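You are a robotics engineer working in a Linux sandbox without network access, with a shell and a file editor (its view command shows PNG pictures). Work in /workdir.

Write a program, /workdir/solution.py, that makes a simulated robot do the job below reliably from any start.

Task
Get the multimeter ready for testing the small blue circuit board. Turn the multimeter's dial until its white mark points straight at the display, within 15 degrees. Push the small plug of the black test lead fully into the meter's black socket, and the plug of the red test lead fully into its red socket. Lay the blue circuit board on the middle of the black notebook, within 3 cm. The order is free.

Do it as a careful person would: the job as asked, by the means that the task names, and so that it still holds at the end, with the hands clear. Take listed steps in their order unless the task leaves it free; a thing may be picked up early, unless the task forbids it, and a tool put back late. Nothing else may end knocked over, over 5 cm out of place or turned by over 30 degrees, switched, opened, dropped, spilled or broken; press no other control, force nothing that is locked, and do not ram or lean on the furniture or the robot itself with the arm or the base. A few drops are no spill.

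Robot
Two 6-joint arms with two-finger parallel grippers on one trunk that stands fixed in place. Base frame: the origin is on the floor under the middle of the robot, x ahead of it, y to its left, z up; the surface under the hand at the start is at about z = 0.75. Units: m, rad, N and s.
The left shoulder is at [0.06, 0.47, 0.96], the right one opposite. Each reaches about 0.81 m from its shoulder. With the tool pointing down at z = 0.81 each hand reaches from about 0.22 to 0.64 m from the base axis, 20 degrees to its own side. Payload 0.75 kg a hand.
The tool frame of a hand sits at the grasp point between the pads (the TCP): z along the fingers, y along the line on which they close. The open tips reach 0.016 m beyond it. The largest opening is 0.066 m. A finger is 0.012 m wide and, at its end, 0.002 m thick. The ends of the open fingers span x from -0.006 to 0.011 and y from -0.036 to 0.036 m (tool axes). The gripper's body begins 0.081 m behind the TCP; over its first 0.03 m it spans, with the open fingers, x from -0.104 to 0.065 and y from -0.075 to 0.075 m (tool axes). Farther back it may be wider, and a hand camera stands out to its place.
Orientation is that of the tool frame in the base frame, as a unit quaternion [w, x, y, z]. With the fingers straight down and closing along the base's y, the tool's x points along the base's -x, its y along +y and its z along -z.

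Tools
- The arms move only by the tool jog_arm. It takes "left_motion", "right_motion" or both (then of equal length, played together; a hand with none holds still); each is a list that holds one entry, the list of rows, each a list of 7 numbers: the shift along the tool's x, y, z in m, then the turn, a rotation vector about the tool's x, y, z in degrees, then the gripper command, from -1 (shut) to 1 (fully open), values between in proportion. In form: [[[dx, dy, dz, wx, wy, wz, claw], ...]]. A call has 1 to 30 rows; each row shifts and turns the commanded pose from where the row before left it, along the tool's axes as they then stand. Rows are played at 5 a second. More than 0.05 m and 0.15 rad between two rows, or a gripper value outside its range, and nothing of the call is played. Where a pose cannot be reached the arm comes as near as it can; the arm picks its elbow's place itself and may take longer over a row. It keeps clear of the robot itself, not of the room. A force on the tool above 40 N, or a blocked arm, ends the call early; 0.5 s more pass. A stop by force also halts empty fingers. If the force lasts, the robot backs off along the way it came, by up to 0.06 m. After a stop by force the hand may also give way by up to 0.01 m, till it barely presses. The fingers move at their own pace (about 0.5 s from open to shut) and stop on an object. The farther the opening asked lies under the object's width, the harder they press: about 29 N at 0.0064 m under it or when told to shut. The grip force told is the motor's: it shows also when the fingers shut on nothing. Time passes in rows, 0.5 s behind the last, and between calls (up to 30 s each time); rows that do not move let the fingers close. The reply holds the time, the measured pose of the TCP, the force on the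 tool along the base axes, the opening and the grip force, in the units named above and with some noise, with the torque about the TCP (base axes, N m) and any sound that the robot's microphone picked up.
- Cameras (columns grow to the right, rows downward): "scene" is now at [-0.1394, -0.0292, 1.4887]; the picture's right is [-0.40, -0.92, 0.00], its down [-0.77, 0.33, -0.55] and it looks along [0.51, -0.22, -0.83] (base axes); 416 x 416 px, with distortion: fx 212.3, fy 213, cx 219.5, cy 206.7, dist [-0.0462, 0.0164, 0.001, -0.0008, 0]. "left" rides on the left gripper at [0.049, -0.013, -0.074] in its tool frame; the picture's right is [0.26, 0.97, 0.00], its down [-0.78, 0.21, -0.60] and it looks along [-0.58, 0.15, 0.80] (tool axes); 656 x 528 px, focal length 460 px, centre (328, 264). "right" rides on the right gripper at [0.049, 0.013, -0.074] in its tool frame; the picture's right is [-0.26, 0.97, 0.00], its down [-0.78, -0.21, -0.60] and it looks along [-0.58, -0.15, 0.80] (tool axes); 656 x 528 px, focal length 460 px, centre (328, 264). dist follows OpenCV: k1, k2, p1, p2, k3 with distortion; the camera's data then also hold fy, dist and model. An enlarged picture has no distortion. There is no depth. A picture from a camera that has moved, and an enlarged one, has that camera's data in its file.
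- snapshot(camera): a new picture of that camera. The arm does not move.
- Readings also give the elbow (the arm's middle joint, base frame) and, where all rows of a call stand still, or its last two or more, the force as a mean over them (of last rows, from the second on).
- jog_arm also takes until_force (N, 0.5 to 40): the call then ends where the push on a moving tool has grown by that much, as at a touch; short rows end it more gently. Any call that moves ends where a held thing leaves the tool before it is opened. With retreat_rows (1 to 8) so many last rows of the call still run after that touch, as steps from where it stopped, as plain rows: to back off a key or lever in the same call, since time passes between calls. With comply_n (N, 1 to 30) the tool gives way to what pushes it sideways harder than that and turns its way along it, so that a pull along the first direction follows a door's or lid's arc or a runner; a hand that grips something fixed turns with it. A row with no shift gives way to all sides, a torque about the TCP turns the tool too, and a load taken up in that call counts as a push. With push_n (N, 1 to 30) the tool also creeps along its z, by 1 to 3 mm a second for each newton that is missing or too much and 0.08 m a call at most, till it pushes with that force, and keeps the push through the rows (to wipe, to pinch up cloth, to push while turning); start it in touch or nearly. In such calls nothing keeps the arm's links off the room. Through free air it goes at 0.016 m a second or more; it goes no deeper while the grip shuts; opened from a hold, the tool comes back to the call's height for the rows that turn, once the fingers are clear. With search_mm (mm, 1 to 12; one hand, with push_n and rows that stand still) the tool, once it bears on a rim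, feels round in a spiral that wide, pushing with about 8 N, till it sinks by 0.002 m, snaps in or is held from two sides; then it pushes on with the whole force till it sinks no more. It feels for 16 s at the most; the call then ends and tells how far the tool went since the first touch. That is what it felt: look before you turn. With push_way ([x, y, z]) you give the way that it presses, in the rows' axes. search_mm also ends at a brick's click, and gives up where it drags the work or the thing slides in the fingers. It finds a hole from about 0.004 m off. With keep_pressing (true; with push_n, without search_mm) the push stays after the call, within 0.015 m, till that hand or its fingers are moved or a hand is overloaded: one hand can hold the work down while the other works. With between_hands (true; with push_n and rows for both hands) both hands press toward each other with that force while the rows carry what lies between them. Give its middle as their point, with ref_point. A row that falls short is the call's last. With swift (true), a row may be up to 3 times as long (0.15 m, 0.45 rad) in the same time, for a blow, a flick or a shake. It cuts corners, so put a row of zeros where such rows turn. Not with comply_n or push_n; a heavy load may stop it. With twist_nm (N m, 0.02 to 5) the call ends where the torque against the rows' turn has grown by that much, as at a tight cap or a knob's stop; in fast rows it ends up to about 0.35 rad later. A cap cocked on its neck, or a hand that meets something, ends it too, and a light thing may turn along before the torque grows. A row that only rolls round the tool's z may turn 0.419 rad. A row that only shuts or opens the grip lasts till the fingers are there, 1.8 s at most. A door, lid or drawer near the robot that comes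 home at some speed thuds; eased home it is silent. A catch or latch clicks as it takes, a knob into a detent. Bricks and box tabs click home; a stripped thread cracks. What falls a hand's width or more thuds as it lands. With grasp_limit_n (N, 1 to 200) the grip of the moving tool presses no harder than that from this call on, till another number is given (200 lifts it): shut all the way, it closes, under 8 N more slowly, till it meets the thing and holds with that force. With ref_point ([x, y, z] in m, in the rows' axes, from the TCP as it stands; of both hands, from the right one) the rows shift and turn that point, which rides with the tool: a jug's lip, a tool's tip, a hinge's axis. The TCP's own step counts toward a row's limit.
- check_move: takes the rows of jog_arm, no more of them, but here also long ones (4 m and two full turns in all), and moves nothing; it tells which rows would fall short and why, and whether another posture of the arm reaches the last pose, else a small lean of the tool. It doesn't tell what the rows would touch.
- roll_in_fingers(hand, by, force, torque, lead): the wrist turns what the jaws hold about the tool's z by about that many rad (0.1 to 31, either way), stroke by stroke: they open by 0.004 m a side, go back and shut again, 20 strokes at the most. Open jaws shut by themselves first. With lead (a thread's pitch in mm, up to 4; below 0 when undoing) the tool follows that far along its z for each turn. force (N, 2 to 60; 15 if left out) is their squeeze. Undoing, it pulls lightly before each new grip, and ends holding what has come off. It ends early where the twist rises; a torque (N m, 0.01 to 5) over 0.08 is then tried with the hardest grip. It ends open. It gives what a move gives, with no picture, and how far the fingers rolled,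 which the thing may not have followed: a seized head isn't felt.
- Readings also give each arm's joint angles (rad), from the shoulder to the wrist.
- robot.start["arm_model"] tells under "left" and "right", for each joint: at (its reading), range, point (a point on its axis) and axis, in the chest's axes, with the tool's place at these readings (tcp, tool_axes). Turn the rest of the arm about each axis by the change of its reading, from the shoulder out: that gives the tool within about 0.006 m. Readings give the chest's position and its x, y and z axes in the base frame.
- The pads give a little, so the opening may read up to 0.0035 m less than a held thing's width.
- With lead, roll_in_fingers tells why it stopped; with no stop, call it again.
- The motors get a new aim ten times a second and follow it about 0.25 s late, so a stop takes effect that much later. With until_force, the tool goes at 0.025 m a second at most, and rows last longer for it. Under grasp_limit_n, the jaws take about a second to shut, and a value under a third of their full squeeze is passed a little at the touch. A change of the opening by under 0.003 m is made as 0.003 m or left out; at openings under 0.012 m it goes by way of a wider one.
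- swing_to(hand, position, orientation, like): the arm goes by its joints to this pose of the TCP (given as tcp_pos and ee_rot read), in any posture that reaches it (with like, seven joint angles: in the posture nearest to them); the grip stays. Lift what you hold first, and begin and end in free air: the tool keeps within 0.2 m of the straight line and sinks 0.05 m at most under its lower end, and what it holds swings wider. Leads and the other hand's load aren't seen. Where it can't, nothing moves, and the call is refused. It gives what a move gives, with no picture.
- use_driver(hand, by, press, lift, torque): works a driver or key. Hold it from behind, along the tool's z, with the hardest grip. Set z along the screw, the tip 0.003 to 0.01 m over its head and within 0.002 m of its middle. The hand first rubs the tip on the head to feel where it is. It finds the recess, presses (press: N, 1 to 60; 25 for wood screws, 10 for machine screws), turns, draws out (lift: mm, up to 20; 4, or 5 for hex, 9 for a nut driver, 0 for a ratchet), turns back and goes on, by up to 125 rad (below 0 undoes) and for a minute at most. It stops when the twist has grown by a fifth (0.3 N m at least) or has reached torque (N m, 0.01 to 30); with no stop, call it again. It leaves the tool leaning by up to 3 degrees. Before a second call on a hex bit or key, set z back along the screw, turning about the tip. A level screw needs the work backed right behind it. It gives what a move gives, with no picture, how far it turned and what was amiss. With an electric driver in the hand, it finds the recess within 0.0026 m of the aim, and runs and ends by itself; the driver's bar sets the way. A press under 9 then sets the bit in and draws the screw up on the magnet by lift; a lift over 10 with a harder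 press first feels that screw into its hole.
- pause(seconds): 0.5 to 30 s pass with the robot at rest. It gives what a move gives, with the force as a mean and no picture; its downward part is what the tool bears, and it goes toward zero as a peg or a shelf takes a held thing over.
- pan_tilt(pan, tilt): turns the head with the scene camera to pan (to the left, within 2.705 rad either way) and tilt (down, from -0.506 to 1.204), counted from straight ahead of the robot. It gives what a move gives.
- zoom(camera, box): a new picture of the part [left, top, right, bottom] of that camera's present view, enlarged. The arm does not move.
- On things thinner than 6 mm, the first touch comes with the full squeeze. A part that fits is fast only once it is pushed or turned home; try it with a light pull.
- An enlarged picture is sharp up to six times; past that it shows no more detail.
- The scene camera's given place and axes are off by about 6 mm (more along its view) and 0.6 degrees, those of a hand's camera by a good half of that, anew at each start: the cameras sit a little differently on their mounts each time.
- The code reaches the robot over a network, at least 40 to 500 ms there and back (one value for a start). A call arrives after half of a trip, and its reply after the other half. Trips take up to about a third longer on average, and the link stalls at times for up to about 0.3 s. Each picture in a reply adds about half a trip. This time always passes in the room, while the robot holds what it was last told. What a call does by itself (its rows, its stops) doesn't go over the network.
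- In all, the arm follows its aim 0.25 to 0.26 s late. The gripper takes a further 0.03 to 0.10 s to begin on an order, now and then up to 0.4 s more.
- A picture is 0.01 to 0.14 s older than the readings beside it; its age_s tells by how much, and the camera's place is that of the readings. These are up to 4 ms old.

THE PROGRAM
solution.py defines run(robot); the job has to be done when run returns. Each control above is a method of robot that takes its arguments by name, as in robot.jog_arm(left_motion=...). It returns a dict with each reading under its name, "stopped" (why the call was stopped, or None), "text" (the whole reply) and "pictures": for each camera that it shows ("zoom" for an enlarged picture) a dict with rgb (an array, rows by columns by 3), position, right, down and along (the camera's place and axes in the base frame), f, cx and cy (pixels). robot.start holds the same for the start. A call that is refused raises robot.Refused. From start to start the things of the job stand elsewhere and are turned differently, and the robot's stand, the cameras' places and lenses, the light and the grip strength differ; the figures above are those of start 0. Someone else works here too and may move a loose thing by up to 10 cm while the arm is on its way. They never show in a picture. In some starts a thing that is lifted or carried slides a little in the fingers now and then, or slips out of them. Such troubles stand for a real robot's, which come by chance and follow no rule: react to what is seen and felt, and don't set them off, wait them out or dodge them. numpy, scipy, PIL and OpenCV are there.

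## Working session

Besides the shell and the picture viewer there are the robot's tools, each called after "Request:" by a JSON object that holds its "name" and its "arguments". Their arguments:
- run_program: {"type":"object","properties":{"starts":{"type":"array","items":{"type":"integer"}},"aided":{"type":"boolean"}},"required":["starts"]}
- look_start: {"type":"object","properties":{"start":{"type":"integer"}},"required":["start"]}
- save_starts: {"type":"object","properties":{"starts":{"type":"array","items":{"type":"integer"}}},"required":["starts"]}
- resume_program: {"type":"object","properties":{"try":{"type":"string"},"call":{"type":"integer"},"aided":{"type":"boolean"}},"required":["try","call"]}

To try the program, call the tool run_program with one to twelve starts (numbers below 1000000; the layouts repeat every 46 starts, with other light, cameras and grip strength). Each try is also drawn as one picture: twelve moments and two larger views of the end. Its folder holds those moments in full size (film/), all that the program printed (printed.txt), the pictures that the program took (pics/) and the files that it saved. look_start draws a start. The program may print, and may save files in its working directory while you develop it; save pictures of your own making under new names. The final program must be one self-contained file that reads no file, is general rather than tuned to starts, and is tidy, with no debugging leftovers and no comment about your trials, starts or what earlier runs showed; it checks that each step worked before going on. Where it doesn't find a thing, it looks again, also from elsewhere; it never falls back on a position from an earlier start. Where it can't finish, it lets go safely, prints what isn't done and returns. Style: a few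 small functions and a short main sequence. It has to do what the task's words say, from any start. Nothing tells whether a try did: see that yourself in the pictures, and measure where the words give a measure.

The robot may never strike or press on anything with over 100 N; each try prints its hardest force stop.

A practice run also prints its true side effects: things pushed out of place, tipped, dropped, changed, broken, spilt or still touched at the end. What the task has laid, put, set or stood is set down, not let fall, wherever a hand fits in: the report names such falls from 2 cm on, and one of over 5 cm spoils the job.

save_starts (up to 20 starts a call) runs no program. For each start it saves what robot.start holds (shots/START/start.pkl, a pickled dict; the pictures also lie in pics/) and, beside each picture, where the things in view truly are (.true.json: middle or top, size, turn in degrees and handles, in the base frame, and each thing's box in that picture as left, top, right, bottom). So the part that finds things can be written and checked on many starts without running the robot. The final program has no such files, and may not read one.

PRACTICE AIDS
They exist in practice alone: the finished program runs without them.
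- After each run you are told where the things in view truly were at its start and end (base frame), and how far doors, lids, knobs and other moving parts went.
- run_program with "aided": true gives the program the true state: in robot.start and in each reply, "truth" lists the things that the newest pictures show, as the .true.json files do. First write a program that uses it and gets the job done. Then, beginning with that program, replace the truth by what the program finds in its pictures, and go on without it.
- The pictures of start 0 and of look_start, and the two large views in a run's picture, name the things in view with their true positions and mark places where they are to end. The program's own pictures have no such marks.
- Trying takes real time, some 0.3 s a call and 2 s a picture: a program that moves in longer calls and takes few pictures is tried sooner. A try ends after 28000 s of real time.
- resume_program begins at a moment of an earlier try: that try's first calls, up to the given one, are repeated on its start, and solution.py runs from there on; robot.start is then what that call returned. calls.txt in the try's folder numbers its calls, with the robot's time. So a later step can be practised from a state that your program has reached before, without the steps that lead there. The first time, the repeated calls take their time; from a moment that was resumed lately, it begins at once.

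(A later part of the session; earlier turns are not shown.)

Request:
{"name": "run_program", "arguments": {"starts": [4,6,8,10,13,1], "aided": true}}

```text
start 4: the program ran to its end; ended at 526 s after 216 calls; force stops 0; side effects: none; picture: runs/030_start4/film.png
truly, at the start (base frame, m): range dial middle [0.293, 0.042, 0.78], turned to 45.0 degrees (shut 0.0, open 270.0); test lead plug middle [0.408, -0.195, 0.757], turned 59.0 degrees; multimeter middle [0.297, 0.042, 0.763], turned -83.0 degrees; test lead plug middle [0.445, 0.1, 0.757], turned -105.0 degrees; salvaged circuit board middle [0.281, -0.157, 0.754], turned 53.0 degrees; notebook middle [0.609, -0.122, 0.756], turned 10.0 degrees; spare circuit board middle [0.42, -0.24, 0.754], turned -90.0 degrees; test probe middle [0.342, -0.26, 0.755], turned -90.0 degrees; ruler middle [0.476, -0.36, 0.751], turned -90.0 degrees; glass fuse middle [0.542, -0.302, 0.757], turned -98.0 degrees; blown fuse middle [0.582, -0.304, 0.757], turned -88.0 degrees; power resistor middle [0.536, -0.408, 0.758], turned -84.0 degrees; test probe middle [0.402, 0.19, 0.755], turned -89.0 degrees; steel parts dish middle [0.35, -0.48, 0.771], turned -90.0 degrees; test lead middle [0.322, -0.042, 0.752]; parts tray middle [0.585, -0.37, 0.758], turned -92.0 degrees
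truly, at the end (base frame, m): range dial middle [0.292, 0.043, 0.78], turned to 135.0 degrees (shut 0.0, open 270.0); test lead plug middle [0.247, 0.018, 0.784], turned 97.0 degrees; multimeter middle [0.296, 0.044, 0.763], turned -84.0 degrees; test lead plug middle [0.266, 0.028, 0.784], turned -161.0 degrees; salvaged circuit board middle [0.612, -0.119, 0.767], turned -58.0 degrees; notebook middle [0.609, -0.122, 0.756], turned 10.0 degrees; test probe middle [0.342, -0.259, 0.755], turned -88.0 degrees; test lead middle [0.324, 0.155, 0.764]; test probe middle [0.402, 0.19, 0.755], turned -90.0 degrees; steel parts dish middle [0.35, -0.48, 0.771], turned -90.0 degrees; spare circuit board middle [0.42, -0.24, 0.754], turned -90.0 degrees; ruler middle [0.476, -0.36, 0.751], turned -90.0 degrees; small battery middle [0.511, 0.196, 0.759], turned -87.0 degrees; glass fuse middle [0.542, -0.302, 0.757], turned -98.0 degrees; power resistor middle [0.536, -0.408, 0.758], turned -84.0 degrees; small battery middle [0.545, 0.195, 0.759], turned -91.0 degrees
truly, parts that move: range dial turns from 0 (shut) to 270 (open) degrees: 45 at the start, 43.9 to 135 on the way, 135 at the end
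Trying again: the black plug was not found.
All done.
PLAN leads 0
PLAN red 0.22 left flip 180 tilt 12 swing 15
PUSH left 0.093 11 True
PLAN black 1.33 right flip 0 tilt 2 swing 90
PUSH right 0.047 6 True

start 6: the program ran to its end; ended at 849 s after 326 calls; force stops 0; side effects: none; picture: runs/030_start6/film.png
truly, at the start (base frame, m): range dial middle [0.306, 0.128, 0.78], turned to 45.0 degrees (shut 0.0, open 270.0); multimeter middle [0.308, 0.132, 0.763], turned -29.0 degrees; salvaged circuit board middle [0.364, -0.047, 0.754], turned 32.0 degrees; notebook middle [0.52, 0.014, 0.756], turned -92.0 degrees; test probe middle [0.352, 0.29, 0.755], turned -90.0 degrees; test lead middle [0.344, 0.351, 0.754]; small battery middle [0.461, 0.296, 0.759], turned -87.0 degrees; small battery middle [0.479, 0.238, 0.759], turned -78.0 degrees; small battery middle [0.495, 0.295, 0.759], turned -91.0 degrees; battery tray middle [0.51, 0.27, 0.758], turned -88.0 degrees; small battery middle [0.524, 0.239, 0.759], turned -98.0 degrees; case screw middle [0.502, 0.158, 0.756], turned 50.0 degrees; small battery middle [0.529, 0.295, 0.759], turned -95.0 degrees; test probe middle [0.291, -0.16, 0.756], turned -90.0 degrees; case screw middle [0.516, 0.147, 0.756], turned -50.0 degrees; case screw middle [0.529, 0.156, 0.756], turned 5.0 degrees
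truly, at the end (base frame, m): range dial middle [0.302, 0.128, 0.78], turned to 135.0 degrees (shut 0.0, open 270.0); test lead plug middle [0.29, 0.074, 0.784], turned 75.0 degrees; multimeter middle [0.304, 0.132, 0.763], turned -29.0 degrees; test lead plug middle [0.299, 0.098, 0.784], turned -102.0 degrees; salvaged circuit board middle [0.512, 0.017, 0.767], turned 44.0 degrees; notebook middle [0.52, 0.014, 0.756], turned -92.0 degrees; steel parts dish middle [0.3, -0.38, 0.771], turned -90.0 degrees; test lead middle [0.335, 0.331, 0.759]; test probe middle [0.352, 0.29, 0.755], turned -90.0 degrees; test probe middle [0.292, -0.16, 0.755], turned -88.0 degrees; ruler middle [0.426, -0.26, 0.751], turned -90.0 degrees; small battery middle [0.461, 0.296, 0.759], turned -87.0 degrees; spare circuit board middle [0.37, -0.14, 0.754], turned -90.0 degrees; power resistor middle [0.486, -0.308, 0.758], turned -84.0 degrees; small battery middle [0.479, 0.238, 0.759], turned -78.0 degrees; battery tray middle [0.51, 0.27, 0.758], turned -88.0 degrees
truly, parts that move: range dial turns from 0 (shut) to 270 (open) degrees: 45 at the start, 44.2 to 135 on the way, 135 at the end
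Trying again: the dial's mark does not show.
Trying again: the dial's mark does not show.
Trying again: the dial's mark does not show.
Trying again: the dial's mark does not show.
Trying again: the dial's mark does not show.
Trying again: the dial's mark does not show.
Trying again: the dial's mark does not show.
Trying again: the dial's mark does not show.
Trying again: the dial's mark does not show.
Trying again: the dial's mark does not show.
Trying again: the dial's mark does not show.
Trying again: the dial's mark does not show.
Trying again: the dial's mark does not show.
Trying again: the dial's mark does not show.
Trying again: the dial's mark does not show.
Not done: the dial.
PLAN leads 45
PLAN red 0.21 left flip 180 tilt 12 swing 15
PUSH left 0.16 31 True
PLAN black 0.51 right flip 180 tilt 22 swing 15
PUSH right 0.062 11 False
PUSH right 0.056 21 True
PLAN leads 30

start 8: the program ran to its end; ended at 2934 s after 849 calls; force stops 0; side effects: none; picture: runs/030_start8/film.png
truly, at the start (base frame, m): range dial middle [0.352, 0.066, 0.78], turned to 45.0 degrees (shut 0.0, open 270.0); test lead plug middle [0.384, -0.009, 0.757], turned 13.0 degrees; multimeter middle [0.348, 0.067, 0.763], turned 82.0 degrees; salvaged circuit board middle [0.291, -0.024, 0.754], turned -119.0 degrees; notebook middle [0.574, 0.005, 0.756], turned 92.0 degrees; test probe middle [0.342, -0.16, 0.755], turned -89.0 degrees; test lead middle [0.291, 0.249, 0.741]; test lead middle [0.26, 0.084, 0.752]; spare circuit board middle [0.42, -0.14, 0.754], turned -90.0 degrees; test probe middle [0.398, 0.29, 0.755], turned -90.0 degrees; small battery middle [0.529, 0.238, 0.759], turned -78.0 degrees; small battery middle [0.511, 0.296, 0.759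], turned -87.0 degrees; case screw middle [0.552, 0.157, 0.756], turned 50.0 degrees; small battery middle [0.545, 0.295, 0.759], turned -91.0 degrees; ruler middle [0.476, -0.26, 0.751], turned -90.0 degrees; case screw middle [0.566, 0.147, 0.756], turned -50.0 degrees
truly, at the end (base frame, m): range dial middle [0.346, 0.066, 0.78], turned to 135.0 degrees (shut 0.0, open 270.0); test lead plug middle [0.395, 0.066, 0.784], turned 82.0 degrees; multimeter middle [0.342, 0.067, 0.763], turned 80.0 degrees; salvaged circuit board middle [0.578, 0.006, 0.767], turned 133.0 degrees; notebook middle [0.574, 0.005, 0.756], turned 92.0 degrees; steel parts dish middle [0.35, -0.38, 0.771], turned -90.0 degrees; test lead middle [0.322, 0.233, 0.757]; test probe middle [0.398, 0.29, 0.755], turned -90.0 degrees; test lead middle [0.299, 0.102, 0.765]; ruler middle [0.476, -0.26, 0.751], turned -90.0 degrees; small battery middle [0.511, 0.296, 0.759], turned -87.0 degrees; spare circuit board middle [0.42, -0.14, 0.754], turned -90.0 degrees; small battery middle [0.529, 0.238, 0.759], turned -78.0 degrees; test probe middle [0.347, -0.078, 0.755], turned -98.0 degrees; small battery middle [0.545, 0.295, 0.759], turned -91.0 degrees; power resistor middle [0.536, -0.308, 0.758], turned -84.0 degrees
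truly, parts that move: range dial turns from 0 (shut) to 270 (open) degrees: 45 at the start, 44.9 to 135 on the way, 135 at the end
Trying again: the red plug was not found.
Trying again: the red plug was not found.
Trying again: the red plug was not found.
Trying again: the red plug was not found.
Trying again: the red plug was not found.
Trying again: the red plug was not found.
Trying again: the red plug was not found.
Trying again: the red plug was not found.
Trying again: the red plug was not found.
Trying again: the red plug was not found.
Trying again: the red plug was not found.
Trying again: the red plug was not found.
Trying again: the red plug was not found.
Trying again: the red plug was not found.
Trying again: the red plug was not found.
Not done: the red plug.
PLAN leads 86
PLAN black 1.3 right flip 180 tilt 32 swing -90
PUSH right 0.013 16 False
PUSH right 0.003 21 True
PLAN red 0.67 left flip 0 tilt 2 swing 0
PUSH left 0.074 31 False
PUSH left 0.073 36 False
PUSH left 0.076 31 False
STOPOVER [360. 150. 750.] yaw -150.0 z [0. 0. 1.]
PLAN leads 0

start 10: the program ran to its end; ended at 1009 s after 446 calls; force stops 3, the hardest at 40 N; side effects: none; picture: runs/030_start10/film.png
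truly, at the start (base frame, m): range dial middle [0.432, -0.008, 0.78], turned to 45.0 degrees (shut 0.0, open 270.0); multimeter middle [0.428, -0.008, 0.763], turned 91.0 degrees; salvaged circuit board middle [0.356, -0.157, 0.754], turned -37.0 degrees; notebook middle [0.647, -0.083, 0.756], turned -91.0 degrees; test probe middle [0.342, -0.26, 0.755], turned -89.0 degrees; spare circuit board middle [0.42, -0.24, 0.754], turned -90.0 degrees; test lead middle [0.315, 0.203, 0.754]; test probe middle [0.398, 0.19, 0.755], turned -90.0 degrees; test lead middle [0.248, 0.033, 0.73]; small battery middle [0.529, 0.138, 0.759], turned -78.0 degrees; small battery middle [0.511, 0.196, 0.759], turned -87.0 degrees; case screw middle [0.552, 0.058, 0.756], turned 50.0 degrees; small battery middle [0.545, 0.195, 0.759], turned -91.0 degrees; case screw middle [0.566, 0.047, 0.756], turned -50.0 degrees; battery tray middle [0.56, 0.17, 0.758], turned -88.0 degrees; small battery middle [0.574, 0.139, 0.759], turned -98.0 degrees
truly, at the end (base frame, m): range dial middle [0.432, -0.009, 0.78], turned to 135.0 degrees (shut 0.0, open 270.0); test lead plug middle [0.479, 0.012, 0.784], turned -90.0 degrees; multimeter middle [0.428, -0.009, 0.763], turned 91.0 degrees; test lead plug middle [0.46, 0.006, 0.784], turned 3.0 degrees; salvaged circuit board middle [0.6, -0.078, 0.767], turned -13.0 degrees; notebook middle [0.646, -0.082, 0.756], turned -91.0 degrees; test probe middle [0.342, -0.258, 0.755], turned -87.0 degrees; test lead middle [0.369, 0.185, 0.757]; steel parts dish middle [0.35, -0.48, 0.771], turned -90.0 degrees; test probe middle [0.398, 0.19, 0.755], turned -90.0 degrees; spare circuit board middle [0.42, -0.24, 0.754], turned -90.0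 degrees; ruler middle [0.476, -0.36, 0.751], turned -90.0 degrees; small battery middle [0.511, 0.196, 0.759], turned -87.0 degrees; glass fuse middle [0.542, -0.302, 0.757], turned -98.0 degrees; power resistor middle [0.536, -0.408, 0.758], turned -84.0 degrees; small battery middle [0.545, 0.195, 0.759], turned -91.0 degrees
truly, parts that move: range dial turns from 0 (shut) to 270 (open) degrees: 45 at the start, 44.3 to 136.9 on the way, 135 at the end
Trying again: the left arm was stopped: stopped in row 6 (left hand): the force on the tool passed its limit at 40 N (the readings are from after the stop); the commanded pose is now the measured one.
Trying again: the left arm was stopped: stopped in row 3 (left hand): the force on the tool passed its limit at 40 N (the readings are from after the stop); the commanded pose is now the measured one.
Trying again: the blue board is out of reach.
Trying again: the blue board is out of reach.
Trying again: the blue board is out of reach.
Trying again: the blue board is out of reach.
Trying again: the blue board is out of reach.
Trying again: the blue board is out of reach.
Trying again: the blue board is out of reach.
Trying again: the blue board is out of reach.
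Trying again: the blue board is out of reach.
Trying again: the blue board is out of reach.
Trying again: the blue board is out of reach.
Trying again: the blue board is out of reach.
Trying again: the blue board is out of reach.
Trying again: the blue board is out of reach.
Trying again: the blue board is out of reach.
Not done: the blue board.
PLAN leads 67
PLAN black 2.15 left flip 180 tilt 22 swing 90
PUSH left 0.034 6 True
PLAN red 0.0 left flip 0 tilt 12 swing None
STOPOVER [330. 180. 750.] yaw -120.0 z [0. 0. 1.]
PLAN red 1.05 left flip 180 tilt 32 swing 0
PUSH left 0.051 11 False
PUSH left 0.023 16 False
PUSH left -0.0 21 True
STOP left [-22.2  28.   -0.1] -0.005 stopped in row 6 (left 
STOP left [  8.  -11.1   4.8] -0.004 stopped in row 5 (left 
STOP left [-21.9  26.9  -1.6] 0.001 stopped in row 3 (left h
PLAN leads 68
STOP right [-3.2 -2.1  0.4] 0.034 stopped in row 22 (right h
PLAN leads 222
PLAN leads 0
PLAN leads 3
PLAN leads 174
PLAN leads 18
PLAN leads 229
PLAN leads 0
PLAN leads 0
PLAN leads 193
PLAN leads 0
PLAN leads 0
PLAN leads 90
PLAN leads 0
PLAN leads 222
PLAN leads 0

start 13: the program ran to its end; ended at 640 s after 287 calls; force stops 0; side effects: none; picture: runs/030_start13/film.png
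truly, at the start (base frame, m): range dial middle [0.417, -0.006, 0.78], turned to 45.0 degrees (shut 0.0, open 270.0); multimeter middle [0.416, -0.002, 0.763], turned 12.0 degrees; test lead plug middle [0.34, 0.117, 0.757], turned -165.0 degrees; salvaged circuit board middle [0.401, -0.131, 0.754], turned 86.0 degrees; notebook middle [0.626, -0.076, 0.756], turned 14.0 degrees; test probe middle [0.34, -0.21, 0.756], turned -90.0 degrees; spare circuit board middle [0.42, -0.19, 0.754], turned -90.0 degrees; test probe middle [0.398, 0.24, 0.755], turned -90.0 degrees; test lead middle [0.417, 0.245, 0.753]; small battery middle [0.529, 0.188, 0.759], turned -78.0 degrees; case screw middle [0.552, 0.108, 0.756], turned 50.0 degrees; ruler middle [0.476, -0.31, 0.751], turned -90.0 degrees; small battery middle [0.511, 0.246, 0.759], turned -87.0 degrees; case screw middle [0.566, 0.097, 0.756], turned -50.0 degrees; glass fuse middle [0.542, -0.252, 0.757], turned -98.0 degrees; test lead middle [0.222, -0.036, 0.68]
truly, at the end (base frame, m): range dial middle [0.406, 0.008, 0.78], turned to 135.0 degrees (shut 0.0, open 270.0); test lead plug middle [0.421, -0.042, 0.784], turned 37.0 degrees; multimeter middle [0.406, 0.011, 0.763], turned 7.0 degrees; test lead plug middle [0.422, -0.019, 0.784], turned -67.0 degrees; salvaged circuit board middle [0.623, -0.07, 0.767], turned 34.0 degrees; notebook middle [0.626, -0.076, 0.756], turned 14.0 degrees; steel parts dish middle [0.35, -0.43, 0.771], turned -90.0 degrees; test probe middle [0.339, -0.209, 0.756], turned -88.0 degrees; test probe middle [0.398, 0.24, 0.755], turned -91.0 degrees; test lead middle [0.411, 0.233, 0.757]; spare circuit board middle [0.42, -0.19, 0.754], turned -90.0 degrees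; ruler middle [0.476, -0.31, 0.751], turned -90.0 degrees; small battery middle [0.511, 0.246, 0.759], turned -87.0 degrees; power resistor middle [0.536, -0.358, 0.758], turned -84.0 degrees; small battery middle [0.545, 0.245, 0.759], turned -91.0 degrees; test lead middle [0.247, -0.055, 0.718]
truly, parts that move: range dial turns from 0 (shut) to 270 (open) degrees: 45 at the start, 45 to 135 on the way, 135 at the end
All done.
PLAN leads 0
PLAN black 1.15 right flip 0 tilt -22 swing -60
PUSH right 0.103 11 True
PLAN red 0.76 left flip 180 tilt 32 swing 15
PUSH left 0.068 21 False
PUSH left 0.006 11 False
STOPOVER [300.  90. 750.] yaw 30.0 z [0. 0. 1.]
PLAN red 0.71 left flip 180 tilt 32 swing 15
PUSH left 0.078 16 False
PUSH left 0.068 21 False
PUSH left 0.037 21 True

start 1: the program ran to its end; ended at 578 s after 249 calls; force stops 0; side effects: none; picture: runs/030_start1/film.png
truly, at the start (base frame, m): range dial middle [0.417, 0.065, 0.78], turned to 45.0 degrees (shut 0.0, open 270.0); multimeter middle [0.417, 0.069, 0.763], turned 4.0 degrees; test lead plug middle [0.38, -0.029, 0.757], turned -94.0 degrees; salvaged circuit board middle [0.42, -0.127, 0.754], turned -109.0 degrees; notebook middle [0.583, -0.048, 0.756], turned -89.0 degrees; test probe middle [0.341, -0.21, 0.756], turned -90.0 degrees; spare circuit board middle [0.42, -0.19, 0.754], turned -90.0 degrees; test lead middle [0.35, 0.198, 0.752]; test probe middle [0.403, 0.24, 0.755], turned -89.0 degrees; ruler middle [0.476, -0.31, 0.751], turned -90.0 degrees; glass fuse middle [0.542, -0.253, 0.757], turned -98.0 degrees; small battery middle [0.529, 0.188, 0.759], turned -78.0 degrees; case screw middle [0.552, 0.107, 0.756], turned 50.0 degrees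; small battery middle [0.511, 0.246, 0.759], turned -87.0 degrees; case screw middle [0.566, 0.097, 0.756], turned -50.0 degrees; steel parts dish middle [0.35, -0.43, 0.771], turned -90.0 degrees
truly, at the end (base frame, m): range dial middle [0.418, 0.059, 0.78], turned to 134.9 degrees (shut 0.0, open 270.0); test lead plug middle [0.433, 0.006, 0.784], turned 77.0 degrees; multimeter middle [0.418, 0.063, 0.763], turned 2.0 degrees; test lead plug middle [0.429, 0.029, 0.784], turned -43.0 degrees; salvaged circuit board middle [0.581, -0.043, 0.767], turned -140.0 degrees; notebook middle [0.583, -0.048, 0.756], turned -89.0 degrees; steel parts dish middle [0.35, -0.43, 0.771], turned -90.0 degrees; test probe middle [0.342, -0.21, 0.755], turned -89.0 degrees; test lead middle [0.353, 0.202, 0.755]; test probe middle [0.403, 0.24, 0.755], turned -89.0 degrees; spare circuit board middle [0.42, -0.19, 0.754], turned -90.0 degrees; ruler middle [0.476, -0.31, 0.751], turned -90.0 degrees; small battery middle [0.511, 0.246, 0.759], turned -87.0 degrees; power resistor middle [0.536, -0.358, 0.758], turned -84.0 degrees; small battery middle [0.545, 0.245, 0.759], turned -91.0 degrees; glass fuse middle [0.542, -0.253, 0.757], turned -98.0 degrees
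truly, parts that move: range dial turns from 0 (shut) to 270 (open) degrees: 45 at the start, 44.6 to 134.9 on the way, 134.9 at the end
All done.
PLAN leads 0
PLAN red 1.12 left flip 180 tilt 12 swing 45
PUSH left 0.041 11 True
PLAN black 0.96 right flip 180 tilt 32 swing -15
PUSH right 0.059 16 False
PUSH right 0.021 6 False
STOPOVER [ 390. -120.  750.] yaw 150.0 z [0. 0. 1.]
PLAN black 0.8 right flip 180 tilt 32 swing -15
PUSH right 0.049 16 True
```

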